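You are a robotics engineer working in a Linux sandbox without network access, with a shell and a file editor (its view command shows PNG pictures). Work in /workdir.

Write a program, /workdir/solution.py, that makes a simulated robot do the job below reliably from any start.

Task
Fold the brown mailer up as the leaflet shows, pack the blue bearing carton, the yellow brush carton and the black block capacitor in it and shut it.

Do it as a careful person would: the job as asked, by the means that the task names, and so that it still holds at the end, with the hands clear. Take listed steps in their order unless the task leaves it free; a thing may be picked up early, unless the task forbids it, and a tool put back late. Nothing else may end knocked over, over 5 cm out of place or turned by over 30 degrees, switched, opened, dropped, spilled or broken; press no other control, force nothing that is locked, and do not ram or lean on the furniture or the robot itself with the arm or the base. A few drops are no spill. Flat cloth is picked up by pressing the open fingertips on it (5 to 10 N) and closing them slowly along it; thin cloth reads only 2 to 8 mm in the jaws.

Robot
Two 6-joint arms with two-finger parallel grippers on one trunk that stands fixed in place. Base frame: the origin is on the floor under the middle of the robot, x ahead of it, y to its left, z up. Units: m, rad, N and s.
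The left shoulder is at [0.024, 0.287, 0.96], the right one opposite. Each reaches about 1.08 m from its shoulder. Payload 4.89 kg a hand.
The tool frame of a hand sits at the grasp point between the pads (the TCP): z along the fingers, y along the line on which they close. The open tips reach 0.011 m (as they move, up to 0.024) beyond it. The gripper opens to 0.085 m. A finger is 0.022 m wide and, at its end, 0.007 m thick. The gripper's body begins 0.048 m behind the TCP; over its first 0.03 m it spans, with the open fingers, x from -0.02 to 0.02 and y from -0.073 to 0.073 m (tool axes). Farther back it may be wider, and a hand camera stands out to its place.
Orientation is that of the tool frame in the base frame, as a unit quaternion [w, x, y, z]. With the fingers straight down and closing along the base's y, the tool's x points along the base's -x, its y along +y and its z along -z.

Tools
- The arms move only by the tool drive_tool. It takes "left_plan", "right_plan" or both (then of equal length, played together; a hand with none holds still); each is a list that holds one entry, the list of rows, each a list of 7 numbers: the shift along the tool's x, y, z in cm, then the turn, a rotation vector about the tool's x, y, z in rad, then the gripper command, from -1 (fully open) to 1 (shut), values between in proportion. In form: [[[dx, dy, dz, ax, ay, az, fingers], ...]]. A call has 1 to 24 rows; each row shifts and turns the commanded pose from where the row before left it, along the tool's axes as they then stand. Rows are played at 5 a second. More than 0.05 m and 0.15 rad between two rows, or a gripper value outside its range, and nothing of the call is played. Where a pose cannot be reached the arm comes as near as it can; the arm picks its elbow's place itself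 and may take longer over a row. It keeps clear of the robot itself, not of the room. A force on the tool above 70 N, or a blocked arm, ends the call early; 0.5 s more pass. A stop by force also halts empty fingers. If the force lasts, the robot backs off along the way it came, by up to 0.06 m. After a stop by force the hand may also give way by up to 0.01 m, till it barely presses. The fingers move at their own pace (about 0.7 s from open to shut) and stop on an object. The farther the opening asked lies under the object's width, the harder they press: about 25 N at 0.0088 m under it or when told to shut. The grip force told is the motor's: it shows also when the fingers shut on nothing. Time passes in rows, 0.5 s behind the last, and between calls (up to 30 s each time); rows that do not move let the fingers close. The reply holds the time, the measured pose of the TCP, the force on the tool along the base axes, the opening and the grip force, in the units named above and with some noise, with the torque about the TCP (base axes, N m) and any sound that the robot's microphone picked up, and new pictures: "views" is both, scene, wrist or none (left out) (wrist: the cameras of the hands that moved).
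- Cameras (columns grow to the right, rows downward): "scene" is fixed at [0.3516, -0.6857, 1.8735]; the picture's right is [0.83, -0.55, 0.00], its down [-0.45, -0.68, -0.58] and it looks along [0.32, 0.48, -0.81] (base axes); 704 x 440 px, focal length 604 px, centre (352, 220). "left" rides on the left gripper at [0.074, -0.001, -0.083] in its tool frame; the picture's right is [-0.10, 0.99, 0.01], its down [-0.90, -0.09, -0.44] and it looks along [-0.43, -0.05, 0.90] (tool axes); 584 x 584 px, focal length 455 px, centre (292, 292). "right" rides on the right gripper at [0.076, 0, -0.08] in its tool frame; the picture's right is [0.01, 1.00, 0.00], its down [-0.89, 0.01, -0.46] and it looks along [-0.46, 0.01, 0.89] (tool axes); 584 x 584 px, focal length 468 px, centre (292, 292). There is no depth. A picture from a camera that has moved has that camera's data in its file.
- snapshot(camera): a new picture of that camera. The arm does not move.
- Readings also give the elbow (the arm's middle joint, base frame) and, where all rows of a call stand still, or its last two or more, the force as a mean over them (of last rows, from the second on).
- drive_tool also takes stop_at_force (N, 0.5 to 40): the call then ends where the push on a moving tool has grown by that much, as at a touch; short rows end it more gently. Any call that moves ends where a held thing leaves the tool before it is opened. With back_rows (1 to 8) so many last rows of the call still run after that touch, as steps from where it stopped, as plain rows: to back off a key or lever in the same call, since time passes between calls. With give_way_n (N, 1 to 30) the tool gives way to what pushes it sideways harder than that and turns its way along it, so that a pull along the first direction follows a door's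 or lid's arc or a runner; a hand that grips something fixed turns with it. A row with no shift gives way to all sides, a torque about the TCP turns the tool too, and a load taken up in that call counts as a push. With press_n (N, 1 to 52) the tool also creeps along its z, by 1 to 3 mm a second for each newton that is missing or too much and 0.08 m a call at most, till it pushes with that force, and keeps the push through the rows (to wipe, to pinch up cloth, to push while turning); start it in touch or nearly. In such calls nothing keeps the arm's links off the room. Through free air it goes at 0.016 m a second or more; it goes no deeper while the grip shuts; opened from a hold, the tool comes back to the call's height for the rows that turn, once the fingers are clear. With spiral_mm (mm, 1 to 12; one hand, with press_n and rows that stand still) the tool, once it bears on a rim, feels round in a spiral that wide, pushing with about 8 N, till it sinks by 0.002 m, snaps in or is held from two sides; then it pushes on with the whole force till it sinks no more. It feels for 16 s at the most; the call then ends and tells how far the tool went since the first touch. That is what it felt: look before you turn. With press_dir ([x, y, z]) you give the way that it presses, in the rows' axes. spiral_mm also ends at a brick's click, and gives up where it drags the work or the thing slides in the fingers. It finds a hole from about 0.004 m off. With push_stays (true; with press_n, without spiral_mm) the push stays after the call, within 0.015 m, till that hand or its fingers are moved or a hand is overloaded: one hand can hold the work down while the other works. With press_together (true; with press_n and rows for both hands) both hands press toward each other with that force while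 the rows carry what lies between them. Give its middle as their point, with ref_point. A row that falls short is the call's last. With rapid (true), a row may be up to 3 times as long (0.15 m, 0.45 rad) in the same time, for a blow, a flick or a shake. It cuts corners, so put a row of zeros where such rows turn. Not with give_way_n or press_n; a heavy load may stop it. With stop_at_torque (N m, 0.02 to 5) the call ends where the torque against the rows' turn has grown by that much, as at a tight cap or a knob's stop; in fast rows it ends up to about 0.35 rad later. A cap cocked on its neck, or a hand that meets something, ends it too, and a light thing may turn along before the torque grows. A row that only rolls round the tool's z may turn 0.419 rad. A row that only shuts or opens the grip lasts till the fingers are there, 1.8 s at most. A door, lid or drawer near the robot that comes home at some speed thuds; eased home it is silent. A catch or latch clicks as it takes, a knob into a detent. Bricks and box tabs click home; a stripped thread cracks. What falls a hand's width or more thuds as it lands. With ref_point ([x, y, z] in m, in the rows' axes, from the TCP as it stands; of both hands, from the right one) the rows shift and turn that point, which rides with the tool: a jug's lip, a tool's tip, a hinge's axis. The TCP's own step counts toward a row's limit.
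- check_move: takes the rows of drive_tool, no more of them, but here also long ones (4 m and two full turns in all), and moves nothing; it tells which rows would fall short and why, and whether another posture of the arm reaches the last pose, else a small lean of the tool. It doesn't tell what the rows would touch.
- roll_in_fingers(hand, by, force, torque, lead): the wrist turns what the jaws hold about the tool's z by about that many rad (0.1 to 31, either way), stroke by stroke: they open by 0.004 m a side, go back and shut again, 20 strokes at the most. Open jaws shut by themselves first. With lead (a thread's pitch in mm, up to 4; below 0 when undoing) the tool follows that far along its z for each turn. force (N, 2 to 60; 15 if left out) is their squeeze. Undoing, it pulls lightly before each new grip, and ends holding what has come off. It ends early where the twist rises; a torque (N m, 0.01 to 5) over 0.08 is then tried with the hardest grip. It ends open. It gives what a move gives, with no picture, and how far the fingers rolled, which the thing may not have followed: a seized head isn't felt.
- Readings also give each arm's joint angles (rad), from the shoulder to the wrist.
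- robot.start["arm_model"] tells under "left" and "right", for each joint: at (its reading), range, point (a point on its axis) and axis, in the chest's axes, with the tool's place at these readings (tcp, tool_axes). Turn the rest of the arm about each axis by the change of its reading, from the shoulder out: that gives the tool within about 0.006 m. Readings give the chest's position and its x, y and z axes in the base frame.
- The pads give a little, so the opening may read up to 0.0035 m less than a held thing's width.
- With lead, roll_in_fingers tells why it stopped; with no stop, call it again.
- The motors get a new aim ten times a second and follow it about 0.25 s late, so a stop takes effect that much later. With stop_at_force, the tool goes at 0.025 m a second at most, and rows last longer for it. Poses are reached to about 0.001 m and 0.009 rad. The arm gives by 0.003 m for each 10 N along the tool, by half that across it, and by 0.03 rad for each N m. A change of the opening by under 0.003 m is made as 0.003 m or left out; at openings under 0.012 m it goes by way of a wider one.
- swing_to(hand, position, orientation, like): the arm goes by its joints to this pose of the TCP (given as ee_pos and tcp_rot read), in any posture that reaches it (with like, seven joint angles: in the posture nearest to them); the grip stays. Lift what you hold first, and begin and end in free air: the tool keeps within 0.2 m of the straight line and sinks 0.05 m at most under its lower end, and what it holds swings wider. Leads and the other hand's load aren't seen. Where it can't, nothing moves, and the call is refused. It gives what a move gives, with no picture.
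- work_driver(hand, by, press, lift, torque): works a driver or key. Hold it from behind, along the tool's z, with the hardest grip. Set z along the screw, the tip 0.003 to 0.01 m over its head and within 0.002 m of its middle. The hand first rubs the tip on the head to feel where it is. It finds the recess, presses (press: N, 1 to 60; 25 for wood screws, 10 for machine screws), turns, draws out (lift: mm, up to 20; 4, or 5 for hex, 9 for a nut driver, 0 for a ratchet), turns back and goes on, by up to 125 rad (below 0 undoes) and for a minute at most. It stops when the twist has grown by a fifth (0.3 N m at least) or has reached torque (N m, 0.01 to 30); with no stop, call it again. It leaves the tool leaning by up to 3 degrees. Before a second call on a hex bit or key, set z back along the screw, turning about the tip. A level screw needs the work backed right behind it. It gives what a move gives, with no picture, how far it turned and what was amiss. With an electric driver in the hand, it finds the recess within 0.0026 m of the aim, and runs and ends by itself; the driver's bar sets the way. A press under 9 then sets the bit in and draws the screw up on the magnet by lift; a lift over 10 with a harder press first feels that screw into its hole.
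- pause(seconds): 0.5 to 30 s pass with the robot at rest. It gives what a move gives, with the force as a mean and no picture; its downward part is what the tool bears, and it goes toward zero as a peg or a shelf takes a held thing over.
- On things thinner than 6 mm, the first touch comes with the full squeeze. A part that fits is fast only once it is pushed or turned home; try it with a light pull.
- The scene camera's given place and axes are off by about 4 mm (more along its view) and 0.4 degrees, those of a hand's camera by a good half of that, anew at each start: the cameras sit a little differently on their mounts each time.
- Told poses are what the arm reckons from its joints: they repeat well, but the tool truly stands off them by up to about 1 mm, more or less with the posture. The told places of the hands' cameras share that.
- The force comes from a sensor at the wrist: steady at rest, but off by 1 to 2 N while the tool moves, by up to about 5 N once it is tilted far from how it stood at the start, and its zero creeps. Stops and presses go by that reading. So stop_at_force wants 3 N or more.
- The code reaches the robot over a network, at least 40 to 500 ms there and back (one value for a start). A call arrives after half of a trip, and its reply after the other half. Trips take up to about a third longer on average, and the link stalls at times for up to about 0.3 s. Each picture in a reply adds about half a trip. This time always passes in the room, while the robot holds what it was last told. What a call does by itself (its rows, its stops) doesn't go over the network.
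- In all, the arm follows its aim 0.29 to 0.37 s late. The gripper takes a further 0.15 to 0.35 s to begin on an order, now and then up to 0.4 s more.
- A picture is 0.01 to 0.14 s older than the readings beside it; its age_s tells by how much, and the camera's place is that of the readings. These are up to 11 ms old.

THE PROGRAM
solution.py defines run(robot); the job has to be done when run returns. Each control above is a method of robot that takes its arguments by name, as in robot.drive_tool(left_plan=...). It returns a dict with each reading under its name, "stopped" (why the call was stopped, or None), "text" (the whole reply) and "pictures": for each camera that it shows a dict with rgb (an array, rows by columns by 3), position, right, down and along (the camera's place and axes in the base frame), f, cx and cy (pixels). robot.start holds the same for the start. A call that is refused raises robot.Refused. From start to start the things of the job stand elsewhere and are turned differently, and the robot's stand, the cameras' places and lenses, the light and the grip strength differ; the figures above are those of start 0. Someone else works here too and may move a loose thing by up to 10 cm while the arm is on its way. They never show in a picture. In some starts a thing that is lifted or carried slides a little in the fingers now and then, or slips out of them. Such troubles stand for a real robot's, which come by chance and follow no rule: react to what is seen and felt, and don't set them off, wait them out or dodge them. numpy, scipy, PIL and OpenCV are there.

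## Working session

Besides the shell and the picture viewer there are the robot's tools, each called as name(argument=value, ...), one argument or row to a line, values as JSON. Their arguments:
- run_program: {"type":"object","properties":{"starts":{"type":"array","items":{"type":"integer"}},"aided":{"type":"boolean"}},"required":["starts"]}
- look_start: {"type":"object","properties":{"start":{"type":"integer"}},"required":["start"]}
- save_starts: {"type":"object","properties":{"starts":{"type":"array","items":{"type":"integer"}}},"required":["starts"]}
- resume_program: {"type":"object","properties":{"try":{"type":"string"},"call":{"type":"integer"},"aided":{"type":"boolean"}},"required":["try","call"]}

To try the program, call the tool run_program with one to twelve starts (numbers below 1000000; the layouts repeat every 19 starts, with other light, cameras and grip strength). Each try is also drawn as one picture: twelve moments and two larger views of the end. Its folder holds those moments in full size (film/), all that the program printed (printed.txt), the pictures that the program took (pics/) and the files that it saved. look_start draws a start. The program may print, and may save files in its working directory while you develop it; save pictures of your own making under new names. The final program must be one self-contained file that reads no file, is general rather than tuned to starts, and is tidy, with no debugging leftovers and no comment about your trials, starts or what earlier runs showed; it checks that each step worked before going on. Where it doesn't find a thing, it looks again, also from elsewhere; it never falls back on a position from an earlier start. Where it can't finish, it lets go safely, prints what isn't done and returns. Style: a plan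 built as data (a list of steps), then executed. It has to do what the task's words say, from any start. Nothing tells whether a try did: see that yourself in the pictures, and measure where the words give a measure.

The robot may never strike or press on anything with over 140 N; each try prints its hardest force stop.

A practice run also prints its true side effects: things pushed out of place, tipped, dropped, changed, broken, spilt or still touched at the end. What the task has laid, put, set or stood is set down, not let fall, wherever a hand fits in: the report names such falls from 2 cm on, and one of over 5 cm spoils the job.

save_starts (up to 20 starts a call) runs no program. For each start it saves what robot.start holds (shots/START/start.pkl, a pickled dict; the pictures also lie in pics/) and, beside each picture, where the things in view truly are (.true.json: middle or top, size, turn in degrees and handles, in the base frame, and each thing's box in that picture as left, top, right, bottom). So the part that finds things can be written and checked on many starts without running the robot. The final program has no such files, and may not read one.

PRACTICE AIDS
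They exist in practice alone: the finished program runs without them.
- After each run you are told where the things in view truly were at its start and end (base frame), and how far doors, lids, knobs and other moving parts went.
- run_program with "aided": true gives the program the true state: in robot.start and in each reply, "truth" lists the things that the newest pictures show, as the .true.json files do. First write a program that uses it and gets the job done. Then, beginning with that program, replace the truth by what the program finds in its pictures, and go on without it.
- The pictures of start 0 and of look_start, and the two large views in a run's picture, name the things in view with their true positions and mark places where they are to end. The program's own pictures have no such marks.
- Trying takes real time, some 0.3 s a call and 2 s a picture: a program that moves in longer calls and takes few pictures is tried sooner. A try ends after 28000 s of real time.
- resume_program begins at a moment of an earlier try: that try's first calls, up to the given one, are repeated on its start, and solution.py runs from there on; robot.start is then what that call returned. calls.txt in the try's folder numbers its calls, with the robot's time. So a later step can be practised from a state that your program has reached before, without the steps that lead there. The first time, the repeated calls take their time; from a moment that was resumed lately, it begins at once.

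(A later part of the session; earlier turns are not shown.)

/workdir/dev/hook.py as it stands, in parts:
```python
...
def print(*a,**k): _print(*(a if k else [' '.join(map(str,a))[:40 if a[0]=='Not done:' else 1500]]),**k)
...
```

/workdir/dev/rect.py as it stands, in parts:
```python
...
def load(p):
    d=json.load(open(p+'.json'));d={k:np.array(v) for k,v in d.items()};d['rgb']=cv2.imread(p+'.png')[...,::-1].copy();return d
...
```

```bash
cd /workdir && cat dev/p2.py; cat dev/hook.py; cat dev/build.py
```

```text
# ---------------------------------------------------------------- seeing the mailer

Outline = namedtuple('Outline', 'panel point pixel normal')


class Camera:
    """What has been learnt about one camera."""

    def __init__(self, name):
        self.name = name
        self.correction = np.zeros(6)
        self.doubt = np.array([2.5, 2.5, 3.5, .25, .25, .25]) * (1.7 if name == 'scene' else 1)
        self.card = np.array([.18, -.3])    # tints, as log(red / green) and log(blue / green)
        self.table = np.array([-.18, -.2])


class View:
    """One picture, with the means to relate it to places in the room."""

    def __init__(self, camera, picture, in_the_way=()):
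        self.camera = camera
        self.raw = np.asarray(picture['rgb'], np.float32)
        self.colour = cv2.GaussianBlur(self.raw, (0, 0), 1) + 2
        self.tint = np.log(self.colour[..., ::2] / self.colour[..., 1:2])
        self.shape = self.raw.shape[:2]
        self.focal = picture['f']
        self.centre = np.array([picture['cx'], picture['cy']]) - .5
        self.told = shift(*1000 * np.asarray(picture['position']))
        self.told[:3, :3] = np.transpose([picture[axis] for axis in ('right', 'down', 'along')])
        hidden = np.zeros(self.shape, np.uint8)
        for corners in in_the_way:
            cv2.fillConvexPoly(hidden, cv2.convexHull(np.int32(self.pixels(corners))), 1)
        self.hidden = hidden > 0

    @property
    def frame(self):
        return self.told @ shift(*self.camera.correction[:3]) @ turn(*self.camera.correction[3:])

    def pixels(self, places):
        seen = apply(inv(self.frame), places)
        return self.centre + self.focal * seen[..., :2] / np.maximum(seen[..., 2:], 20)

    def grain(self, places):
        """The length that one pixel covers at these places."""
        return np.maximum(apply(inv(self.frame), places)[..., 2], 20) / self.focal

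    def shows(self, pixels, margin=0):
        return ((pixels >= margin) & (pixels <= np.subtract(self.shape[::-1], 1 + margin))).all(-1)


def sample(image, pixels):
    """Image values at a two-dimensional array of pixels."""
    if not pixels.size:
        return np.zeros(pixels.shape[:2] + image.shape[2:], image.dtype)
    return cv2.remap(image, pixels.astype(np.float32), None, cv2.INTER_LINEAR,
                     borderMode=cv2.BORDER_REPLICATE)


def coverage(view, frames):
    """The pixels that the mailer covers."""
    mask = np.zeros(view.shape, np.uint8)
    for frame, panel in zip(frames, PANELS.values()):
        for face in (-CORE, 0, CORE):
            corners = view.pixels(apply(frame, panel.outline + (0, 0, face)))
            cv2.fillPoly(mask, [np.int32(corners * 8)], 1, shift=3)
    return mask


def outline_of(view, mailer):
    """The marks that lie on the mailer's silhouette, with their outward normals in the picture."""
    frames = mailer.panel_frames()

    def pixels(points):
        return view.pixels(on_panels(frames, MARK_PANEL, points))

    middle = pixels(MARK_POINT)
    across = (pixels(MARK_POINT + MARK_DIRECTION) - middle)[:, ::-1] * (1, -1)
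    across /= norm(across, axis=1, keepdims=True) + 1e-9
    thickness = pixels(MARK_POINT + (0, 0, 1)) - middle
    mask = coverage(view, frames)
    parts = []
    for normal in (across, -across):
        point = MARK_POINT + np.sign((thickness * normal).sum(1))[:, None] * (0, 0, CORE)
        pixel = pixels(point)
        covered = sample(mask, pixel[:, None] + np.array([[-3], [2], [5]]) * normal[:, None])
        keep = (covered == (1, 0, 0)).all(1) & view.shows(pixel, 6)
        parts.append((MARK_PANEL[keep], point[keep], pixel[keep], normal[keep]))
    return Outline(*map(np.concatenate, zip(*parts)))


def card_on_table(inside, outside):
    """How much a pair of tints looks like card, lit or shaded, beside the table top; from 0 to 1."""
    redder, bluer = np.moveaxis(inside - outside, -1, 0)
    return np.clip((redder - .12) / .14, 0, 1) * np.clip((.2 - bluer) / .12, 0, 1)


def find_edges(view, outline, span):
    """Move each point of the outline onto the card's edge within span pixels, or leave it out."""
    offsets = np.arange(-span - 3, span + 4)
    across = outline.pixel[:, None] + offsets[:, None] * outline.normal[:, None]
    tint, colour = sample(view.tint, across), sample(view.colour, across)
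    redness = colour[..., 0] - colour[..., 1] * np.exp((view.camera.card + view.camera.table)[0] / 2)
    slope = redness[:, 2:-4] - redness[:, 4:-2]
    likeness = card_on_table(tint[:, :-6], tint[:, 6:]) * view.shows(across[:, 3:-3], 3)
    rows, best = np.arange(len(slope)), 1 + (slope * likeness)[:, 1:-1].argmax(1)
    before, peak, after = (slope[rows, best + i] for i in (-1, 0, 1))
    keep = (likeness[rows, best] > .5) & (peak >= np.maximum(before, after))
    offset = best - span + (after - before) / (4 * peak - 2 * before - 2 * after + 1e-6)
    found = outline._replace(pixel=outline.pixel + offset[:, None] * outline.normal)
    return Outline(*(part[keep] for part in found))


def misfit(view, frames, edges):
    """How far the edges lie from the model, in units of what can be expected of the picture."""
    places = on_panels(frames, edges.panel, edges.point)
    return ((view.pixels(places) - edges.pixel) * edges.normal).sum(1) / np.hypot(.5, .5 / view.grain(places))


def flanks(view, mailer, apart):
    """Places just inside and just outside the silhouette."""
    outline = outline_of(view, mailer)
    places = on_panels(mailer.panel_frames(), outline.panel, outline.point)
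    outward = apart * outline.normal @ view.frame[:3, :2].T
    return np.array([places - outward, places + outward])


def search(views, mailer, reach, swing, step):
    """The best of a grid of places and turns around the mailer's present one."""
    line = np.arange(-reach, reach + 1, step)
    grid = np.array([(x, y, 0) for x in line for y in line if np.hypot(x, y) <= reach], np.float32)
    yaws = np.linspace(-swing, swing, 2 * round(swing / step * 2.5) + 1)
    score = np.zeros((len(yaws), len(grid)))
    for view in views:
        for row, yaw in zip(score, yaws):
            places = flanks(view, mailer.moved(0, 0, 0, yaw), step * .8)[:, ::4]
            inside, outside = view.pixels(grid[:, None] + places[:, None])
            likeness = card_on_table(sample(view.tint, inside), sample(view.tint, outside))
            row += (likeness * view.shows(inside) * view.shows(outside)).sum(1)
    best_yaw, best_place = np.unravel_index(score.argmax(), score.shape)
    return Mailer(shift(*grid[best_place]) @ mailer.frame @ turn(0, 0, yaws[best_yaw]), mailer.folds)


def refine(views, mailer, loose=(), height_doubt=1e-3, calibrate=False):
    """Fit the mailer's place and its loose folds, and if asked the cameras too, to the edges seen."""
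    cameras = list({view.camera.name: view.camera for view in views}.values()) if calibrate else []

    def changed(x):
        for camera, correction in zip(cameras, x[4 + len(loose):].reshape(-1, 6)):
            camera.correction = correction * camera.doubt
        folds = {name: mailer.folds[name] + 3 * more for name, more in zip(loose, x[4:])}
        return mailer.moved(*x[:4] * (6, 6, height_doubt, 3)).folded(folds)

    def residuals(x):
        frames = changed(x).panel_frames()
        off = np.concatenate([misfit(view, frames, found) for view, found in zip(views, edges)])
        return np.concatenate([.4 * np.sign(off) * np.sqrt(slack * np.log1p(off ** 2 / slack)), x])

    x = np.concatenate([np.zeros(4 + len(loose)), *(camera.correction / camera.doubt for camera in cameras)])
    for span, slack in ((12, 25), (6, 6), (3, 2)):
        now = changed(x)
        edges = [find_edges(view, outline_of(view, now), 2 + int(span / view.grain(now.frame[:3, 3])))
                 for view in views]
        x = least_squares(residuals, x, method='lm', xtol=1e-4, ftol=1e-4).x
    return changed(x)


def agreement(views, mailer):
    """The number of points of the mailer's outline at which the pictures show its edge."""
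    frames = mailer.panel_frames()
    return sum(int((abs(misfit(view, frames, find_edges(view, outline_of(view, mailer), 5))) < 2.5).sum())
               for view in views)


def learn_tints(view, mailer):
    """Take the tints of card and table, as this camera shows them, from beside the mailer's edges."""
    edges = find_edges(view, outline_of(view, mailer), 8)
    if len(edges.pixel) > 20:
        tints = sample(view.tint, edges.pixel[:, None] + np.array([[-6], [6]]) * edges.normal[:, None])
        view.camera.card, view.camera.table = np.median(tints, 0)


def unobscured(view, frames, places):
    """Which of these places no panel hides from the camera."""
    clear = np.ones(len(places), bool)
    for frame, panel in zip(inv(frames), PANELS.values()):
        eye, ends = apply(frame, view.frame[:3, 3]), apply(frame, places)
        for i in np.flatnonzero(clear & (ends[:, 2] * np.sign(eye[2]) < -CARD)):
            clear[i] = not lies_on(panel, eye + (ends[i] - eye) * eye[2] / (eye[2] - ends[i, 2]))
    return clear


def edge_evidence(view, frames, marks):
    """How far the picture shows edges of any kind at these marks; those without one count against it."""
    places, ahead = (on_panels(frames, MARK_PANEL[marks], MARK_POINT[marks] + step * MARK_DIRECTION[marks])
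                     for step in (0, 1))
    pixels = view.pixels(places)
    across = (view.pixels(ahead) - pixels)[:, ::-1] * (1, -1)
    length = norm(across, axis=1) + 1e-9
    line = pixels[:, None] + np.arange(-3, 4)[:, None] * (across.T / length).T[:, None]
    profile = np.log(sample(view.colour, line) + 10)
    contrast = norm(profile[:, 2:] - profile[:, :-2], axis=-1).max(1)
    seen = view.shows(pixels) & ~sample(np.uint8(view.hidden), line).any(1) & unobscured(view, frames, places)
    return (length * (np.minimum(contrast / .2, 1) - .6))[seen].sum()


def scan_fold(views, mailer, name):
    """The mailer with one crease at the angle at which the pictures show the edges of the panels it moves."""
    moved = []
    for part, panel in PANELS.items():
        moved += [part] if part == name or panel.parent in moved else []
    sharp = [len(parts) == 1 or mailer.folds[parts[-1]] > 45 for parts in MARK_TOUCHES]
    marks = np.isin(list(PANELS), moved)[MARK_PANEL] & sharp
    angles = np.arange(-6, 121, 1.5)
    scores = np.zeros(len(angles))
    for view in views:
        card, table = (norm(view.tint - tint, axis=-1) < .12 for tint in (view.camera.card, view.camera.table))
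        worth_covering = (card - 2. * table) / 60
        for i, angle in enumerate(angles):
            frames = mailer.folded({name: angle}).panel_frames()
            scores[i] += edge_evidence(view, frames, marks) + worth_covering[coverage(view, frames) > 0].sum()
    return mailer.folded({name: angles[np.convolve(scores, (1, 2, 1), 'same').argmax()]})


def track(views, mailer, measure=(), held=False):
    """The mailer as these pictures show it, starting from what was known of it."""
    loose = sorted({'back', 'lid', 'tuck', *measure}) if mailer.folds['back'] else ()
    near = refine(views, mailer, loose)
    far = refine(views, search(views, mailer, *((24, 10) if held else (120, 30)), 6), loose)
    mailer = far if agreement(views, far) > 1.25 * agreement(views, near) else near
    for name in measure:
        mailer = scan_fold(views, mailer, name)
    return mailer


# ======================= DEV HOOK (not part of the final program)
import pickle,traceback,time as _time
np.set_printoptions(precision=1,suppress=True,linewidth=200)
_N={'front':'front wall','back':'back wall','lid':'lid','tuck':'tuck flap'}
for _s in('left','right'): _N.update({f'{_s} {a}':f'{_s} {b}' for a,b in(('front ear','front ear'),('back ear','back ear'),('outer','outer wall'),('rim','wall top'),('inner','inner wall'),('wing','lid wing'))})
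_ab=lambda n:''.join(w[0] for w in n.split()).upper()
class Spy:
    def __init__(s,r): s.r=r;s.start=r.start;s.Refused=r.Refused;s.n=0;s.k=-1;s.seen={};s.all={t['name']:t for t in r.start.get('truth',[])};s.rec=[];s.f=open('log.txt','w');s.states={}
    def log(s,*a): print(*a,file=s.f,flush=True)
    def snapshot(s,camera):
        s.n+=1;r=s.r.snapshot(camera=camera)
        for t in r.get('truth',[]): s.seen[t['name']]=s.all[t['name']]=t
        return r
    def pause(s,**k): s.n+=1;r=s.r.pause(**k);s.note(r);return r
    def swing_to(s,**k): s.n+=1;r=s.r.swing_to(**k);s.note(r);return r
    def drive_tool(s,**k): s.n+=1;s.seen={};r=s.r.drive_tool(**k);s.note(r);return r
    def note(s,r):
        j=s.job;old,j.state=j.state,r;F=inv(j.mailer.frame) if j.mailer else np.eye(4)
        s.log('    .',s.n,*[f"{h.name[0].upper()}{apply(F@h.frame,(0,0,finger_reach(h.width)))} F{F[:3,:3]@h.reading('contact_force')} w{h.width:.1f} g{h.reading('grasp_force'):.0f}".replace('  ',' ').replace('  ',' ') for h in j.hands]);j.state=old
        odd=[l for l in r['text'].split('\n') if l and not l.startswith(('left_','right_','chest','time','left joints allow','right joints allow','stops so far'))]
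        if odd: s.log('  !',s.n,[o[:110] for o in odd])
    def true(s,m):
        t=s.seen.get('brown mailer') or s.all.get('brown mailer')
        if not t: return None
        return Mailer(standing(t['centre'][0]*1000,t['centre'][1]*1000,m.frame[2,3],t['yaw']+90) if 'brown mailer' in s.seen else m.frame,m.folds).folded({k:s.seen['brown mailer '+n]['now'] for k,n in _N.items() if 'brown mailer '+n in s.seen})
    def cams(s): return {k:dict(vars(c)) for k,c in s.job.cameras.items()}
    def keep(s,kind,views,**k): s.rec.append(dict(kind=kind,step=s.step,pics=[v.tag for v in views],corners=[v.corners for v in views],cams=s.cams(),truth=dict(s.seen),**k))
def _err(a,b):
    D=inv(b.frame)@a.frame;return np.array([*D[:2,3],bearing(D[:2,0])])
_view,_track,_thing,_perform,_run,_Job=Job.view,track,find_thing,perform,run,Job.__init__
def view_(job,hand=None):
    v=_view(job,hand);SPY.k+=1;SPY.v=v;v.tag=f'{SPY.n:03d}_{v.camera.name}_{SPY.k}';v.corners=hand.finger_corners() if hand else ();return v
Job.view=view_
def init_(job,robot):
    SPY.job=job
    if RESUME:
        st=pickle.loads(RESUME);robot.start={**robot.start,'arm_model':st['arm']}
        if 'left_ee_pos' not in robot.start: robot.start.update(robot.r.pause(seconds=.5));robot.n+=1
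    _Job(job,robot)
    if RESUME:
        robot.n+=st['n'];job.mailer=Mailer(*st['mailer']);vars(job).update(st['job'])
        for k,c in st['cams'].items(): vars(job.cameras[k]).update(c)
        for h,d in zip(job.hands,st['hands']): vars(h).update(d);h.aim=Pose(*d['aim'])
        del PLAN[:st['i']]
Job.__init__=init_
def track(views,mailer,measure=(),held=False):
    t0=_time.time();m=_track(views,mailer,measure,held);T=SPY.true(mailer)
    SPY.keep('track',views,prior=tuple(mailer),measure=measure,held=held,true=T and tuple(T))
    o=f"  see {views[0].tag[:3]} moved{_err(m,mailer)} n{[agreement([v],m) for v in views]} {_time.time()-t0:.0f}s "
    o+=' '.join(f"{_ab(k)}={m.folds[k]:.0f}"+(f"({T.folds[k]:.0f})" if T else '') for k in _N if k in measure or k=='back' or T and abs(T.folds[k]-m.folds[k])>5)
    if T:
        o+=f' err{_err(m,T)}'
        if SHADOW and SPY.job.table is not None:
            if abs(_err(m,T)).max()>2.5: m=m._replace(frame=T.frame);o+=' OVERRIDE'
            bad={k:T.folds[k] for k in(*measure,'back','lid','tuck') if abs(T.folds[k]-m.folds[k])>4}
            if bad: m=m.folded(bad);o+=f' OVERRIDE {list(bad)}'
    SPY.log(o);return m
def find_thing(view,colour,table,*a):
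    b=_thing(view,colour,table,*a);SPY.keep('thing',[view],colour=colour,table=table,mailer=tuple(SPY.job.mailer))
    o=f'  thing {view.tag} {colour} '+(f'{apply(inv(table),b.frame[:3,3])} {b.length:.0f}x{b.width:.0f} c{b.clarity:.2f}' if b else 'none')
    t=[t for n,t in SPY.all.items() if n.startswith(colour) and 'size' in t]
    if t:
        t=t[0];sz=np.array(t['size'])*1000;T=Block(standing(*np.array(t['centre'])*1000-(0,0,sz[2]/2),t['yaw']+90*(sz[0]<sz[1])),sz[:2].max(),sz[:2].min(),1)
        if b: e=_err(b,T);e[2]=(e[2]+45)%90-45;o+=f' err{e} true {sz}'
        if SHADOW and(not b or abs(e).max()>6): b=T;o+=' OVERRIDE'
    SPY.log(o);return b
def perform(job,step):
    SPY.step=step.text;i=_ALL.index(step);SPY.log(f"#{i} {step.text} call {SPY.n} t {job.state['time']}")
    if job.mailer: SPY.states[i]=dict(i=i,n=SPY.n,mailer=tuple(job.mailer),cams=SPY.cams(),arm=SPY.start['arm_model'],job={k:v for k,v in vars(job).items() if k not in('robot','state','cameras','hands','left','right','mailer')},hands=[{**{k:v for k,v in vars(h).items() if k!='job'},'aim':tuple(h.aim)} for h in job.hands])
    if i>=UNTIL: raise SystemExit
    def act(*a):
        try: ok=step.action(*a)
        except Slipped: SPY.log('  SLIPPED');print('slipped in',step.text);raise
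        if not ok: SPY.log('  CHECK FAILED');print('check failed in',step.text)
        return ok
    _perform(job,step._replace(action=act))
    if i==2: SPY.log('  at',job.mailer.frame[:3,3],job.table is not None and(job.table[:3,3],round(bearing(job.table[:2,0]),1)),*[c.correction for c in job.cameras.values() if i==2],SPY.all.get('brown mailer',{}).get('centre'))
_ALL=list(PLAN)
def run(robot):
    global SPY
    SPY=Spy(robot)
    try: _run(SPY)
    except SystemExit: pass
    except Exception: print(traceback.format_exc()[-1500:])
    finally: SPY.log('END',SPY.n,SPY.job.state['time']);pickle.dump(dict(rec=SPY.rec,states=SPY.states),open('rec.pkl','wb'))
_edge=find_table_edge
def find_table_edge(views,mailer): SPY.keep('edge',views,mailer=tuple(mailer));return _edge(views,mailer)
_print=print
def print(*a,**k): _print(*(a if k else [' '.join(map(str,a))[:40 if a[0]=='Not done:' else 1500]]),**k)
_oij,_pick,_lit=offset_in_jaws,pick,lies_in_tray
def _true_thing(c):
    for n,t in SPY.all.items():
        if n.startswith(c) and 'size' in t: sz=np.array(t['size'])*1000;return Block(standing(*np.array(t['centre'])*1000-(0,0,sz[2]/2),t['yaw']+90*(sz[0]<sz[1])),sz[:2].max(),sz[:2].min(),1)
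def offset_in_jaws(h,b):
    o=_oij(h,b);T=_true_thing(SPY.step.split()[2]);SPY.keep('jaws',[SPY.v],hand=h.frame,width=h.width,block=tuple(b),mailer=tuple(SPY.job.mailer))
    SPY.log('  offset',o,SPY.n,T and SPY.job.mailer.frame[:3,:3].T@(T.frame[:3,3]-apply(h.frame,(0,0,finger_reach(h.width)))));return o
def pick(h,b):
    T=_true_thing(SPY.step.split()[2]);SPY.keep('hover',[SPY.v],block=tuple(b));SPY.log(f'  hover {b.length:.0f}x{b.width:.0f} c{b.clarity:.2f}',T and _err(b,T));return _pick(h,b)
def lies_in_tray(h,c):
    n=SPY.n;r=_lit(h,c);SPY.keep('tray',[SPY.v],mailer=tuple(SPY.job.mailer));SPY.log('  in tray',r,(SPY.n-n)//2,np.array(SPY.job.packed));return r
# build.py [final] [shadow] [until=N] [resume=RUN:STEP]
import sys,glob,pickle
a=dict((x.split('=')+[1])[:2] for x in sys.argv[1:])
s=''.join(open(f).read() for f in sorted(glob.glob('/workdir/dev/p[1-9].py')))
if 'final' not in a:
    R=None
    if 'resume' in a:
        run,i=a['resume'].split(':');st=pickle.load(open(glob.glob(f'/workdir/runs/{run}*/rec.pkl')[0],'rb'))['states'][int(i)];R=pickle.dumps(st);print('resume at call',st['n'])
    s+=open('/workdir/dev/hook.py').read()+f"SHADOW={'shadow' in a}\nUNTIL={a.get('until',99)}\nRESUME={R!r}\n"
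    if 'extra' in a: s+=open(a['extra']).read()
open('/workdir/solution.py','w').write(s)
```

```bash
cd /workdir && ls runs | tail -n 40 && ls shots | head -50 && cat dev/kin.py
```

```text
040_start0
041_start0
042_start0
043_start0
044_start0
045_start13
045_start16
045_start2
045_start8
047_start1009
048_start1009
049_start1000
049_start1003
049_start1005
049_start1012
049_start1017
050_start1900
050_start1901
050_start1904
050_start1906
050_start1907
050_start1908
051_start1908
051_start1911
051_start1913
051_start1914
051_start1916
051_start1918
052_start1908
053_start1995
053_start1997
053_start1999
053_start2002
053_start2005
053_start2013
054_start1995
054_start1999
054_start2008
054_start2010
054_start2013
0
1
10
1000
1001
1002
1003
1004
1005
1006
1007
1008
1009
1010
1011
1012
1013
1014
1015
1016
1017
1018
11
12
13
14
15
16
17
18
2
3
4
5
6
7
8
9
import numpy as np,pickle,json
from scipy.spatial.transform import Rotation as Rot
AM=pickle.load(open('/workdir/shots/0/start.pkl','rb'))['arm_model']
LAY=[]
for s in range(19):
    t=[t for t in json.load(open(f'/workdir/shots/{s}/pics/000_scene.true.json'))['things'] if t['name']=='brown mailer'][0]
    LAY.append((*t['centre'][:2],t['foot_top_z'][0],t['yaw']+90))
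def arm(h,p,R):
    "returns slack (m), wrist sine, list of capsules"
    s=1 if h=='left' else -1
    S=np.array([.06,.42*s,.96]);W=p-.242*R[:,2];d=W-S
    r=np.hypot(d[0],d[1]);az=np.arctan2(d[1],d[0])+s*np.arcsin(.134/r)
    e=np.array([np.cos(az),np.sin(az),0]);n=np.array([-e[1],e[0],0])
    k=np.cross(R[:,2],n);sn=np.linalg.norm(k);k/=sn
    J5=W-.1*k;J4=J5+s*.127*n
    a,b=(J4-S)@e,J4[2]-S[2];D=np.hypot(a,b)
    ang=np.arctan2(b,a)+np.arccos(np.clip((D*D+.425**2-.392**2)/(2*D*.425),-1,1))
    E=S+.425*(np.cos(ang)*e+[0,0,np.sin(ang)])
    return .817-D,sn,[(E,J4,.042),(J4+s*.05*n,J5,.042),(J5-.05*k,W,.042),(W-.05*R[:,2],p-.11*R[:,2],.042)]
def balls(h,p,R,w):
    out=[]
    for a,b,r in arm(h,p,R)[2]:
        n=int(np.linalg.norm(b-a)/.02)+2
        out+=[(*x,r) for x in np.linspace(a,b,n)]
    rc=11+np.sqrt(57.5**2-(37-(85.4-w)/2)**2)-44
    L=[(76,0,-84,19),(50,0,-98,10),(-40,8,-80,16),(-40,-8,-80,16),(-40,0,-100,20),(0,0,-85,35)]
    for s in(-1,1):
        L+=[(0,s*(w/2+5),rc-z,11) for z in(11,22,33)]+[(0,s*(w/2+18),rc-48,16),(0,s*(w/4+35),-48,15),(0,s*(50+w/12),-66-w/8,14)]
    out+=[(*(p+R@np.array(l[:3])/1000),l[3]/1000) for l in L]
    return np.array(out)
def gap(A,B): return (np.linalg.norm(A[:,None,:3]-B[None,:,:3],axis=2)-A[:,None,3]-B[None,:,3]).min()
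if __name__=='__main__':
    from xlib import *
    print(arm('left',np.array([.9191,-.0797,.9197]),rot_of([.216,0,.976,.001]))[:2],arm('left',np.array([.7105,.0223,1.0468]),rot_of([-.196,.002,.981,0]))[:2])
    print(arm('right',np.array([.5409,-.4256,.9941]),DOWN)[2][0][0]*1000)
# front edge x at y=0, yaw, left edge y
TAB=[(588,2,372),(586,-.5,456),(625,7,466),(595,5,505),(627,4,487),(616,-3,361),(645,-4,350),(652,0,416),(680,-6.5,338),(646,3,527),(641,-2,500),(628,.5,388),(614,-4,393),(640,-5,290),(649,-2,392),(633,-5,305),(634,3,455),(649,0,434),(603,0,360)]
BOARD=[-261,-185,-160,-90,-165,-280,-310,-270,-292,-95,-186,-235,-270,-340,-250,-335,-170,-215,-270]
TAB=[(*t,b) for t,b in zip(TAB,BOARD)]
```

look_start(
  start=9,
)

```text
time: 0.0
left_ee_pos: [0.5372, 0.2762, 0.9838]
left_tcp_rot: [0.0, 0.0, 1.0, 0.0]
left_contact_force: [0.0, 0.0, 0.0]
left_moment: [0.0, 0.0, 0.0]
left_width: 0.0851
left_grasp_force: 0.1
left_joint angles: [0.021, 0.051, 0.0, 1.936, 1.986, 1.571, 0.021]
left_elbow: [0.0822, 0.413, 1.384]
right_ee_pos: [0.3273, -0.2859, 0.9642]
right_tcp_rot: [0.0, 0.0, 1.0, 0.0]
right_contact_force: [0.0, 0.0, 0.0]
right_moment: [0.0, 0.0, 0.0]
right_width: 0.0851
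right_grasp_force: 0.1
right_joint angles: [0.0, -0.499, 0.0, 2.4, 1.901, 1.571, 0.0]
right_elbow: [-0.1441, -0.413, 1.333]
chest position: [-0.0001, -0.0001, 0.9601]
chest axes: [[1.0, 0.0, 0.0], [0.0, 1.0, 0.0], [0.0, 0.0, 1.0]]
pictures: runs/055_start9/pics/000_scene.png, runs/055_start9/pics/000_right.png, runs/055_start9/pics/000_left.png
```

View /workdir/runs/055_start9/pics/000_scene.png

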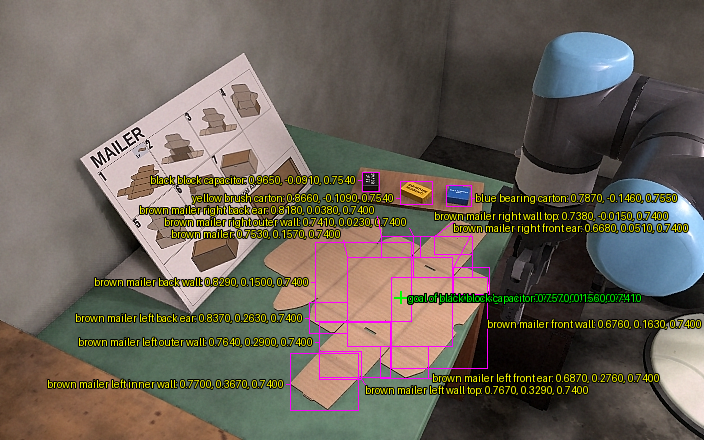

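```bash
cd /workdir && python3 -c "
import pickle,numpy as np,json
np.set_printoptions(precision=3,suppress=True)
s=pickle.load(open('shots/9/start.pkl','rb'))
print(json.dumps(s['arm_model'],default=lambda a:np.round(a,3).tolist()))
for n in (3,9,1003-6+0,1010,1016):
    try:
        s=pickle.load(open(f'shots/{n}/start.pkl','rb'))
        print(n,n%19,s['right_ee_pos'],s['right_joint angles'],s['right_elbow'],s['left_ee_pos'],s['pictures']['scene']['position'],s['pictures']['scene']['along'])
    except Exception as e: print(e)
"; ls runs | head -40; cat runs/038*/printed.txt | head -60
```

```text
{"left": {"at": [0.02042, 0.05096, 0.0, 1.93627, 1.98653, 1.57132, 0.02077], "range": [[-2.96706, 2.96706], [-1.65806, 1.95477], [0.0, 0.0], [0.03491, 2.86234], [-1.15192, 4.76475], [-2.96706, 2.96706], [-3.05433, 3.05433]], "point": [[0.06, 0.42, 0.0], [0.0572, 0.282, 0.0], [0.0572, 0.282, 0.0], [0.0815, 0.4126, 0.4244], [0.4399, 0.4052, 0.2659], [0.4373, 0.2782, 0.2659], [0.5372, 0.2762, 0.1658]], "axis": [[0.0, 0.0, -1.0], [0.0205, 0.9998, 0.0], [0.0, 0.0, 0.0], [0.0205, 0.9998, 0.0], [-0.0205, -0.9998, 0.0], [0.9998, -0.0205, -0.0006], [0.0006, -0.0005, 1.0]], "slides": [false, false, false, false, false, false, false], "tcp": [0.5372, 0.2763, 0.0238], "tool_axes": [[-1.0, -0.0003, 0.0006], [-0.0003, 1.0, 0.0005], [-0.0006, 0.0005, -1.0]]}, "right": {"at": [-0.00017, -0.49986, 0.0, 2.4, 1.90031, 1.5701, 0.0], "range": [[-2.96706, 2.96706], [-1.65806, 1.95477], [0.0, 0.0], [0.03491, 2.86234], [-1.15192, 4.76475], [-2.96706, 2.96706], [-3.05433, 3.05433]], "point": [[0.06, -0.42, 0.0], [0.06, -0.282, 0.0], [0.06, -0.282, 0.0], [-0.1437, -0.413, 0.373], [0.2272, -0.413, 0.2462], [0.2272, -0.286, 0.2462], [0.3273, -0.286, 0.1462]], "axis": [[0.0, 0.0, 1.0], [0.0002, 1.0, 0.0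], [0.0, 0.0, 0.0], [0.0002, 1.0, 0.0], [-0.0002, -1.0, 0.0], [-1.0, 0.0002, -0.0002], [0.0002, 0.0008, -1.0]], "slides": [false, false, false, false, false, false, false], "tcp": [0.3273, -0.2859, 0.0042], "tool_axes": [[-1.0, 0.0002, -0.0002], [0.0002, 1.0, 0.0008], [0.0002, 0.0008, -1.0]]}}
3 3 [0.3632, -0.3924, 1.068] [-0.365, -0.539, 0.0, 2.149, 1.609, 1.571, -0.367] [-0.142, -0.3362, 1.3251] [0.5122, 0.2283, 1.0379] [ 0.424 -0.582  1.648] [ 0.265  0.61  -0.747]
9 9 [0.3273, -0.2859, 0.9642] [0.0, -0.499, 0.0, 2.4, 1.901, 1.571, 0.0] [-0.1441, -0.413, 1.333] [0.5372, 0.2762, 0.9838] [0.447 0.799 1.49 ] [ 0.417 -0.654 -0.631]
[Errno 2] No such file or directory: 'shots/997/start.pkl'
1010 3 [0.3639, -0.3931, 1.0676] [-0.367, -0.538, 0.0, 2.147, 1.609, 1.571, -0.365] [-0.1411, -0.336, 1.3251] [0.6805, 0.3903, 0.9592] [ 0.295 -0.865  1.835] [ 0.294  0.658 -0.693]
1016 9 [0.3831, -0.282, 0.9639] [0.012, -0.321, 0.0, 2.304, 1.983, 1.571, 0.012] [-0.074, -0.4149, 1.3631] [0.612, 0.2196, 0.9821] [ 0.549 -0.676  1.441] [ 0.225  0.768 -0.599]
002_start0
003_start0
004_start0
005_start0
006_start0
007_start0
008_start0
009_start0
010_start0
010_start1
010_start12
010_start13
010_start16
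010_start3
010_start8
010_start9
011_start9
012_start9
013_start0
014_start0
015_start0
016_start0
017_start0
018_start0
019_start0
020_start0
021_start0
022_start0
023_start0
024_start0
025_start0
026_start0
027_start0
028_start0
029_start0
030_start0
031_start0
032_start0
033_start0
034_start0
STOP t 3.1 L[ 512.  228.3 1026.9] F[ 0.7 -0.2 -0.1] w85.3 R[ 322.5 -272.6 869.3] F[-0.5 0.1 0.4] w85.3
turn 20 ['the right forearm leant on something, up to 18 N', 'stopped in row 13 (right hand): the arm was blocked (forearm on something outside); the commanded pose is now the measured one']
STOP t 5.0 L[ 511.2 229.8 1027.1] F[ 0.6 -0.3 0.2] w85.3 R[ 314.9 -259.8 870.7] F[-0.7 0.4 -0.2] w85.3
20 280 [ -81.6 -428.  1360. ] [  6.  -19.6   0.  147. ] ['the right forearm leant on something, up to 56 N', 'stopped in row 3 (right hand): the arm was blocked; the commanded pose is now the measured one']
STOP t 7.0 L[ 511.5 230.7 1026.8] F[ 0.1 -0.3 0.1] w85.3 R[ 306.2 -249.5 870.6] F[ 0. -0.2 -0.6] w85.3
20 312 [ -23.9 -442.8 1375.9] [ 20.1 -11.8   0.  142.1] ['the right forearm leant on something, up to 24 N']
0 324 [ -12.  -412.9 1378.9] [  0.1  -9.8   0.  140.6] ['the right forearm leant on something, up to 9 N']
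-15 332 [  -1.1 -396.3 1379.9] [-15.1  -8.8   0.  140.1] ['the right forearm leant on something, up to 40 N']
-30 332 [   7.9 -382.2 1379.9] [-30.1  -8.7   0.  140. ] ['the right forearm leant on something, up to 16 N']
STOP t 73.8 L[537.2 275.8 972.7] F[-0.7 0.4 -0.2] w85.1 R[ 388.5 -550.1 869.3] F[-0.2 0.3 -0.5] w85.1
-45 336 [  15.  -367.1 1378.9] [-44.   -9.4   0.  140.2] ['the right forearm leant on something, up to 70 N', 'stopped in row 1 (right hand): the arm was blocked (forearm on something outside); the commanded pose is now the measured one']
-60 332 [  34.  -362.  1379.9] [-59.9  -8.6   0.  139.6] ['the right forearm leant on something, up to 31 N']
```

```bash
cd /workdir && python3 dev/build.py final && python3 -c "import solution" && wc -l solution.py && python3 -c "print([(s,s%19) for s in (2017,2023,2022,2025)])"
```

```text
1465 solution.py
[(2017, 3), (2023, 9), (2022, 8), (2025, 11)]
```

run_program(
  starts=[2017,2023,2022],
)

```text
start 2017: the program ran to its end; ended at 6 s after 4 calls; force stops 0; side effects: none; picture: runs/056_start2017/film.png
truly, at the start (base frame, m): brown mailer middle [0.705, 0.18, 0.726], turned -73.0 degrees; blue bearing carton middle [0.687, -0.148, 0.741], turned 148.0 degrees; brown mailer inside top [0.709, 0.181, 0.727], turned -73.0 degrees; yellow brush carton middle [0.778, -0.133, 0.742], turned 162.0 degrees; black block capacitor middle [0.871, -0.127, 0.742], turned 0.0 degrees; brown mailer left wall top middle [0.654, 0.345, 0.726], turned to -0.0 degrees (shut 90.0, open 0.0); brown mailer left outer wall middle [0.665, 0.308, 0.726], turned to -0.0 degrees (shut 90.0, open 0.0); brown mailer left inner wall middle [0.643, 0.381, 0.726], turned to -0.0 degrees (shut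 90.0, open 0.0); brown mailer left front ear middle [0.6, 0.266, 0.726], turned to -0.0 degrees (shut 90.0, open 0.0); brown mailer left back ear middle [0.743, 0.31, 0.726], turned to 0.0 degrees (shut 90.0, open 0.0); brown mailer left lid wing middle [0.816, 0.332, 0.726], turned to 0.0 degrees (shut 90.0, open 0.0); brown mailer front wall middle [0.632, 0.157, 0.726], turned to -0.0 degrees (shut 90.0, open 0.0); brown mailer back wall middle [0.779, 0.203, 0.726], turned to -0.0 degrees (shut 90.0, open 0.0); brown mailer lid middle [0.851, 0.225, 0.726], turned to -0.0 degrees (shut 90.0, open 0.0); brown mailer tuck flap middle [0.919, 0.247, 0.726], turned to -0.0 degrees (shut 90.0, open 0.0); brown mailer right front ear middle [0.667, 0.05, 0.726], turned to -0.0 degrees (shut 90.0, open 0.0)
truly, at the end (base frame, m): brown mailer middle [0.705, 0.18, 0.726], turned -73.0 degrees; blue bearing carton middle [0.687, -0.148, 0.741], turned 148.0 degrees; brown mailer inside top [0.709, 0.181, 0.727], turned -73.0 degrees; yellow brush carton middle [0.778, -0.133, 0.742], turned 162.0 degrees; black block capacitor middle [0.871, -0.127, 0.742], turned 0.0 degrees; brown mailer left wall top middle [0.654, 0.345, 0.726], turned to -0.0 degrees (shut 90.0, open 0.0); brown mailer left outer wall middle [0.665, 0.308, 0.726], turned to -0.0 degrees (shut 90.0, open 0.0); brown mailer left inner wall middle [0.643, 0.381, 0.726], turned to -0.0 degrees (shut 90.0, open 0.0); brown mailer left front ear middle [0.6, 0.266, 0.726], turned to -0.0 degrees (shut 90.0, open 0.0); brown mailer left back ear middle [0.743, 0.31, 0.726], turned to 0.0 degrees (shut 90.0, open 0.0); brown mailer left lid wing middle [0.816, 0.332, 0.726], turned to 0.0 degrees (shut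 90.0, open 0.0); brown mailer front wall middle [0.632, 0.157, 0.726], turned to -0.0 degrees (shut 90.0, open 0.0); brown mailer back wall middle [0.779, 0.203, 0.726], turned to -0.0 degrees (shut 90.0, open 0.0); brown mailer lid middle [0.851, 0.225, 0.726], turned to -0.0 degrees (shut 90.0, open 0.0); brown mailer tuck flap middle [0.919, 0.247, 0.726], turned to -0.0 degrees (shut 90.0, open 0.0); brown mailer right front ear middle [0.667, 0.05, 0.726], turned to -0.0 degrees (shut 90.0, open 0.0)
truly, parts that move: brown mailer left wall top turns from 90 (shut) to 0 (open) degrees: -0 at the start, -0 to -0 on the way, -0 at the end; brown mailer left outer wall turns from 90 (shut) to 0 (open) degrees: -0 at the start, -0 to -0 on the way, -0 at the end; brown mailer left inner wall turns from 90 (shut) to 0 (open) degrees: -0 at the start, -0 to -0 on the way, -0 at the end; brown mailer left front ear turns from 90 (shut) to 0 (open) degrees: -0 at the start, -0 to -0 on the way, -0 at the end; brown mailer left back ear turns from 90 (shut) to 0 (open) degrees: 0 at the start, 0 to 0 on the way, 0 at the end; brown mailer left lid wing turns from 90 (shut) to 0 (open) degrees: 0 at the start, 0 to 0 on the way, 0 at the end; brown mailer front wall turns from 90 (shut) to 0 (open) degrees: -0 at the start, -0 to -0 on the way, -0 at the end; brown mailer back wall turns from 90 (shut) to 0 (open) degrees: -0 at the start, -0 to -0 on the way, -0 at the end
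Stopped at "feel the height of the table": something stands in the way of an arm.
Not done: feel the height of the table; survey the table; slide the front wall over the edge; grip the front wall; fold up the back wall; fold up the front wall; fold in the left back ear; fold in the left front ear; pass the mailer to the left hand; fold in the right back ear; fold in the right front ear; lift the right side flap; roll the right side wall in; make room at the left; pass the mailer to the right hand; lift the left side flap; roll the left side wall in; make room beside the board; let the tray stand by itself; pack the yellow brush carton; pack the black block capacitor; pack the blue bearing carton; take the tray in the left hand; bring the tray between the hands; stand the lid up; fold in the right wing; take the tray in the right hand; fold in the left wing; hold the tray by its side wall; bend the tuck flap; crease the tuck flap; shut the lid; press the lid home; take the hands away

start 2023: the program ran to its end; ended at 4 s after 4 calls; force stops 0; side effects: none; picture: runs/056_start2023/film.png
truly, at the start (base frame, m): brown mailer middle [0.753, 0.157, 0.74], turned -95.0 degrees; blue bearing carton middle [0.787, -0.146, 0.755], turned -163.0 degrees; brown mailer inside top [0.757, 0.156, 0.741], turned -95.0 degrees; yellow brush carton middle [0.866, -0.109, 0.754], turned -5.0 degrees; black block capacitor middle [0.965, -0.091, 0.754], turned -59.0 degrees; brown mailer left front ear middle [0.687, 0.276, 0.74], turned to -0.0 degrees (shut 90.0, open 0.0); brown mailer front wall middle [0.676, 0.163, 0.74], turned to -0.0 degrees (shut 90.0, open 0.0); brown mailer left outer wall middle [0.764, 0.29, 0.74], turned to -0.0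 degrees (shut 90.0, open 0.0); brown mailer left wall top middle [0.767, 0.329, 0.74], turned to -0.0 degrees (shut 90.0, open 0.0); brown mailer left inner wall middle [0.77, 0.367, 0.74], turned to -0.0 degrees (shut 90.0, open 0.0); brown mailer right front ear middle [0.668, 0.051, 0.74], turned to -0.0 degrees (shut 90.0, open 0.0); brown mailer left back ear middle [0.837, 0.263, 0.74], turned to 0.0 degrees (shut 90.0, open 0.0); brown mailer back wall middle [0.829, 0.15, 0.74], turned to -0.0 degrees (shut 90.0, open 0.0); brown mailer right outer wall middle [0.741, 0.023, 0.74], turned to -0.0 degrees (shut 90.0, open 0.0); brown mailer right back ear middle [0.818, 0.038, 0.74], turned to 0.0 degrees (shut 90.0, open 0.0); brown mailer right wall top middle [0.738, -0.015, 0.74], turned to -0.0 degrees (shut 90.0, open 0.0)
truly, at the end (base frame, m): brown mailer middle [0.753, 0.157, 0.74], turned -95.0 degrees; blue bearing carton middle [0.787, -0.146, 0.755], turned -163.0 degrees; brown mailer inside top [0.757, 0.156, 0.741], turned -95.0 degrees; yellow brush carton middle [0.866, -0.109, 0.754], turned -5.0 degrees; black block capacitor middle [0.965, -0.091, 0.754], turned -59.0 degrees; brown mailer left front ear middle [0.687, 0.276, 0.74], turned to -0.0 degrees (shut 90.0, open 0.0); brown mailer front wall middle [0.676, 0.163, 0.74], turned to -0.0 degrees (shut 90.0, open 0.0); brown mailer left outer wall middle [0.764, 0.29, 0.74], turned to -0.0 degrees (shut 90.0, open 0.0); brown mailer left wall top middle [0.767, 0.329, 0.74], turned to -0.0 degrees (shut 90.0, open 0.0); brown mailer left inner wall middle [0.77, 0.367, 0.74], turned to -0.0 degrees (shut 90.0, open 0.0); brown mailer right front ear middle [0.668, 0.051, 0.74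], turned to -0.0 degrees (shut 90.0, open 0.0); brown mailer left back ear middle [0.837, 0.263, 0.74], turned to 0.0 degrees (shut 90.0, open 0.0); brown mailer back wall middle [0.829, 0.15, 0.74], turned to -0.0 degrees (shut 90.0, open 0.0); brown mailer right outer wall middle [0.741, 0.023, 0.74], turned to -0.0 degrees (shut 90.0, open 0.0); brown mailer right back ear middle [0.818, 0.038, 0.74], turned to 0.0 degrees (shut 90.0, open 0.0); brown mailer right wall top middle [0.738, -0.015, 0.74], turned to -0.0 degrees (shut 90.0, open 0.0)
truly, parts that move: brown mailer left front ear turns from 90 (shut) to 0 (open) degrees: -0 at the start, -0 to -0 on the way, -0 at the end; brown mailer front wall turns from 90 (shut) to 0 (open) degrees: -0 at the start, -0 to -0 on the way, -0 at the end; brown mailer left outer wall turns from 90 (shut) to 0 (open) degrees: -0 at the start, -0 to -0 on the way, -0 at the end; brown mailer left wall top turns from 90 (shut) to 0 (open) degrees: -0 at the start, -0 to -0 on the way, -0 at the end; brown mailer left inner wall turns from 90 (shut) to 0 (open) degrees: -0 at the start, -0 to -0 on the way, -0 at the end; brown mailer right front ear turns from 90 (shut) to 0 (open) degrees: -0 at the start, -0 to -0 on the way, -0 at the end; brown mailer left back ear turns from 90 (shut) to 0 (open) degrees: 0 at the start, 0 to 0 on the way, 0 at the end; brown mailer back wall turns from 90 (shut) to 0 (open) degrees: -0 at the start, -0 to -0 on the way, -0 at the end
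Stopped at "feel the height of the table": something stands in the way of an arm.
Not done: feel the height of the table; survey the table; slide the front wall over the edge; grip the front wall; fold up the back wall; fold up the front wall; fold in the left back ear; fold in the left front ear; pass the mailer to the left hand; fold in the right back ear; fold in the right front ear; lift the right side flap; roll the right side wall in; make room at the left; pass the mailer to the right hand; lift the left side flap; roll the left side wall in; make room beside the board; let the tray stand by itself; pack the yellow brush carton; pack the black block capacitor; pack the blue bearing carton; take the tray in the left hand; bring the tray between the hands; stand the lid up; fold in the right wing; take the tray in the right hand; fold in the left wing; hold the tray by its side wall; bend the tuck flap; crease the tuck flap; shut the lid; press the lid home; take the hands away

start 2022: the program ran to its end; ended at 735 s after 362 calls; force stops 0; side effects: none; picture: runs/056_start2022/film.png
truly, at the start (base frame, m): brown mailer middle [0.782, -0.064, 0.74], turned -76.0 degrees; blue bearing carton middle [0.727, -0.36, 0.755], turned 149.0 degrees; brown mailer inside top [0.785, -0.063, 0.741], turned -76.0 degrees; yellow brush carton middle [0.796, -0.374, 0.755], turned 72.0 degrees; black block capacitor middle [0.899, -0.393, 0.755], turned -2.0 degrees; order board middle [0.81, -0.376, 0.743], turned -113.0 degrees; brown mailer left front ear middle [0.682, 0.028, 0.74], turned to -0.0 degrees (shut 90.0, open 0.0); brown mailer right front ear middle [0.736, -0.192, 0.74], turned to -0.0 degrees (shut 90.0, open 0.0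); brown mailer right inner wall middle [0.832, -0.269, 0.74], turned to -0.0 degrees (shut 90.0, open 0.0); brown mailer left inner wall middle [0.731, 0.141, 0.74], turned to -0.0 degrees (shut 90.0, open 0.0); brown mailer left wall top middle [0.74, 0.104, 0.74], turned to -0.0 degrees (shut 90.0, open 0.0); brown mailer left outer wall middle [0.75, 0.066, 0.74], turned to -0.0 degrees (shut 90.0, open 0.0); brown mailer right wall top middle [0.823, -0.232, 0.74], turned to -0.0 degrees (shut 90.0, open 0.0); brown mailer front wall middle [0.707, -0.082, 0.74], turned to -0.0 degrees (shut 90.0, open 0.0); brown mailer right outer wall middle [0.814, -0.194, 0.74], turned to -0.0 degrees (shut 90.0, open 0.0); brown mailer left back ear middle [0.828, 0.064, 0.74], turned to 0.0 degrees (shut 90.0, open 0.0)
truly, at the end (base frame, m): brown mailer middle [0.745, -0.101, 0.74], turned -97.0 degrees; brown mailer right wall top middle [0.733, -0.195, 0.81], turned to 94.7 degrees (shut 90.0, open 0.0); brown mailer left wall top middle [0.757, -0.006, 0.81], turned to 94.2 degrees (shut 90.0, open 0.0); brown mailer right lid wing middle [0.737, -0.188, 0.784], turned to 89.2 degrees (shut 90.0, open 0.0); brown mailer left lid wing middle [0.759, -0.014, 0.784], turned to 89.2 degrees (shut 90.0, open 0.0); brown mailer right outer wall middle [0.732, -0.198, 0.775], turned to 89.6 degrees (shut 90.0, open 0.0); brown mailer left outer wall middle [0.757, -0.003, 0.775], turned to 89.6 degrees (shut 90.0, open 0.0); brown mailer right inner wall middle [0.733, -0.191, 0.775], turned to 84.7 degrees (shut 90.0, open 0.0); brown mailer right front ear middle [0.709, -0.192, 0.773], turned to 89.3 degrees (shut 90.0, open 0.0); brown mailer left inner wall middle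 [0.757, -0.01, 0.776], turned to 85.3 degrees (shut 90.0, open 0.0); brown mailer left front ear middle [0.733, -0.003, 0.773], turned to 89.3 degrees (shut 90.0, open 0.0); brown mailer lid middle [0.745, -0.101, 0.809], turned to 91.1 degrees (shut 90.0, open 0.0); brown mailer tuck flap middle [0.706, -0.096, 0.775], turned to 88.5 degrees (shut 90.0, open 0.0); brown mailer front wall middle [0.703, -0.095, 0.775], turned to 89.3 degrees (shut 90.0, open 0.0); brown mailer back wall middle [0.785, -0.106, 0.775], turned to 91.1 degrees (shut 90.0, open 0.0); order board middle [0.81, -0.376, 0.743], turned -113.0 degrees
truly, parts that move: brown mailer left front ear turns from 90 (shut) to 0 (open) degrees: -0 at the start, -0 to 134.6 on the way, 89.3 at the end; brown mailer right front ear turns from 90 (shut) to 0 (open) degrees: -0 at the start, -0 to 137.1 on the way, 89.3 at the end; brown mailer right inner wall turns from 90 (shut) to 0 (open) degrees: -0 at the start, -0 to 100.1 on the way, 84.7 at the end; brown mailer left inner wall turns from 90 (shut) to 0 (open) degrees: -0 at the start, -0 to 109.4 on the way, 85.3 at the end; brown mailer left wall top turns from 90 (shut) to 0 (open) degrees: -0 at the start, -0 to 99.6 on the way, 94.2 at the end; brown mailer left outer wall turns from 90 (shut) to 0 (open) degrees: -0 at the start, -0 to 90.3 on the way, 89.6 at the end; brown mailer right wall top turns from 90 (shut) to 0 (open) degrees: -0 at the start, -0 to 99.6 on the way, 94.7 at the end; brown mailer front wall turns from 90 (shut) to 0 (open) degrees: -0 at the start, -0 to 115.9 on the way, 89.3 at the end
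The mailer is folded, packed and shut.
```

```bash
cd /workdir; ls runs/011_start9/pics runs/012_start9/pics runs/038*/ ; cat runs/038_start9/solution.py | tail -n 40; cat dev/mont.py
```

```text
runs/011_start9/pics:
000_left.json
000_left.png
000_right.json
000_right.png
000_scene.json
000_scene.png
002_left.json
002_left.png
004_left.json
004_left.png

runs/012_start9/pics:
000_left.json
000_left.png
000_right.json
000_right.png
000_scene.json
000_scene.png
002_left.json
002_left.png
005_left.json
005_left.png
007_left.json
007_left.png

runs/038_start3/:
calls.txt
film
film.png
pics
printed.txt
solution.py

runs/038_start9/:
calls.txt
film
film.png
pics
printed.txt
solution.py
        return s.st
    def model(s,act='',**ang):
        if hasattr(type(s.r),'model'): s.r.model(act,ang)
    def say(s,tag):
        if hasattr(type(s.r),'report'): return s.r.report(tag)
        print(tag,'t',s.st['time'],*[f"{h.name[0].upper()}{h.tip()} F{h.force()} w{h.read('width')*1000:.1f}".replace('  ',' ') for h in(s.L,s.R)])
    def look(s,*cams):
        seen={}
        for c in cams or('scene',):
            r=s.r.snapshot(camera=getattr(c,'name',c))
            for t in r.get('truth',[]): s.th[t['name']]=t;seen[t['name']]=t
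        for a,b in SHORT.items():
            if 'brown mailer '+a in seen: s.ang[b]=seen['brown mailer '+a]['now']
        m=seen.get('brown mailer')
        if seen: print('     box',*((s.F.T@(np.array(m['centre'])*1000-s.o),m['yaw']+90,m['tilt']) if m else ()),' '.join(f"{b}={seen['brown mailer '+a]['now']:.0f}" for a,b in SHORT.items() if 'brown mailer '+a in seen and abs(seen['brown mailer '+a]['now'])>1.9 and b not in HIDE))
def hold(h,p,o,w,depth=10,above=40,tag='hold'):
    h.go(h.low((*p,above),o,w),h.low((*p,7),o,w),step=30)
    press(h,4.2+depth,tag,depth)
def press(h,dz,tag='',depth=10):
    p,R,w=h.aim;d=p[:2]-[60,420*h.side];d/=np.linalg.norm(d)
    h.go((p-[*(d*depth*.12),dz],R,w),step=4,tag=tag)
def release(h,dz=20):
    w=h.aim[2];h.go(h.by((0,0,dz),min(85,w+6) if w else 0),step=4)
def wait(x,t): x.st=x.r.pause(seconds=t)
def run(robot):
    x=Rig(robot,(0,0,0,0));R=x.R
    S=np.array([60,-420,0.]);z=880
    def pose(az,r): return (S+r*np.array([cos(az),sin(az),0])+134*np.array([-sin(az),cos(az),0])+[0,0,z],turn(0,0,az)@DOWN,85)
    a0=np.degrees(R.read('joint angles')[0]);r0=270
    for az in (20,0,-15,-30,-45,-60):
        try: R.go(*[pose(a,r0) for a in np.linspace(a0,az,6)]);a0=az
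        except SystemExit: pass
        if x.odd: print('turn',az,x.odd)
        for r in range(r0+10,560,4):
            p=pose(az,r)
            try: R.go(p)
            except SystemExit: break
            if x.odd: break
        print(az,r,R.read('elbow')*1000,np.degrees(R.read('joint angles')[:4]),x.odd)
        R.go(pose(az,r0),step=10)
import sys,glob,numpy as np,cv2,os
# usage: mont.py run pattern cols height [first last]
run=sorted(glob.glob('/workdir/runs/'+sys.argv[1]+'*'))[-1]
fs=[f for f in sorted(glob.glob(run+'/pics/*'+sys.argv[2]+'*.png')) if not os.path.basename(f).startswith('000')]
cols=int(sys.argv[3]);H=int(sys.argv[4])
if len(sys.argv)>5: fs=eval('fs['+sys.argv[5]+']')
ims=[]
for f in fs:
    im=cv2.imread(f)
    if 'scene' not in f: im=im[::-1,::-1]
    else:
        c=[int(a) for a in os.environ.get('CROP','190,70,280').split(',')];im=im[c[1]:c[1]+c[2],c[0]:c[0]+c[2]]
    im=cv2.resize(im,(H,H),interpolation=cv2.INTER_CUBIC if H>im.shape[0] else cv2.INTER_AREA)
    im=(255*(im/255.)**float(os.environ.get('G',.7))).astype(np.uint8)
    cv2.putText(im,os.path.basename(f)[:-4],(3,14),0,.5,(0,255,255));ims.append(im)
while len(ims)%cols: ims.append(ims[0]*0)
cv2.imwrite('/tmp/a.png',np.vstack([np.hstack(ims[i:i+cols]) for i in range(0,len(ims),cols)]))
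print(run,len(fs))
```

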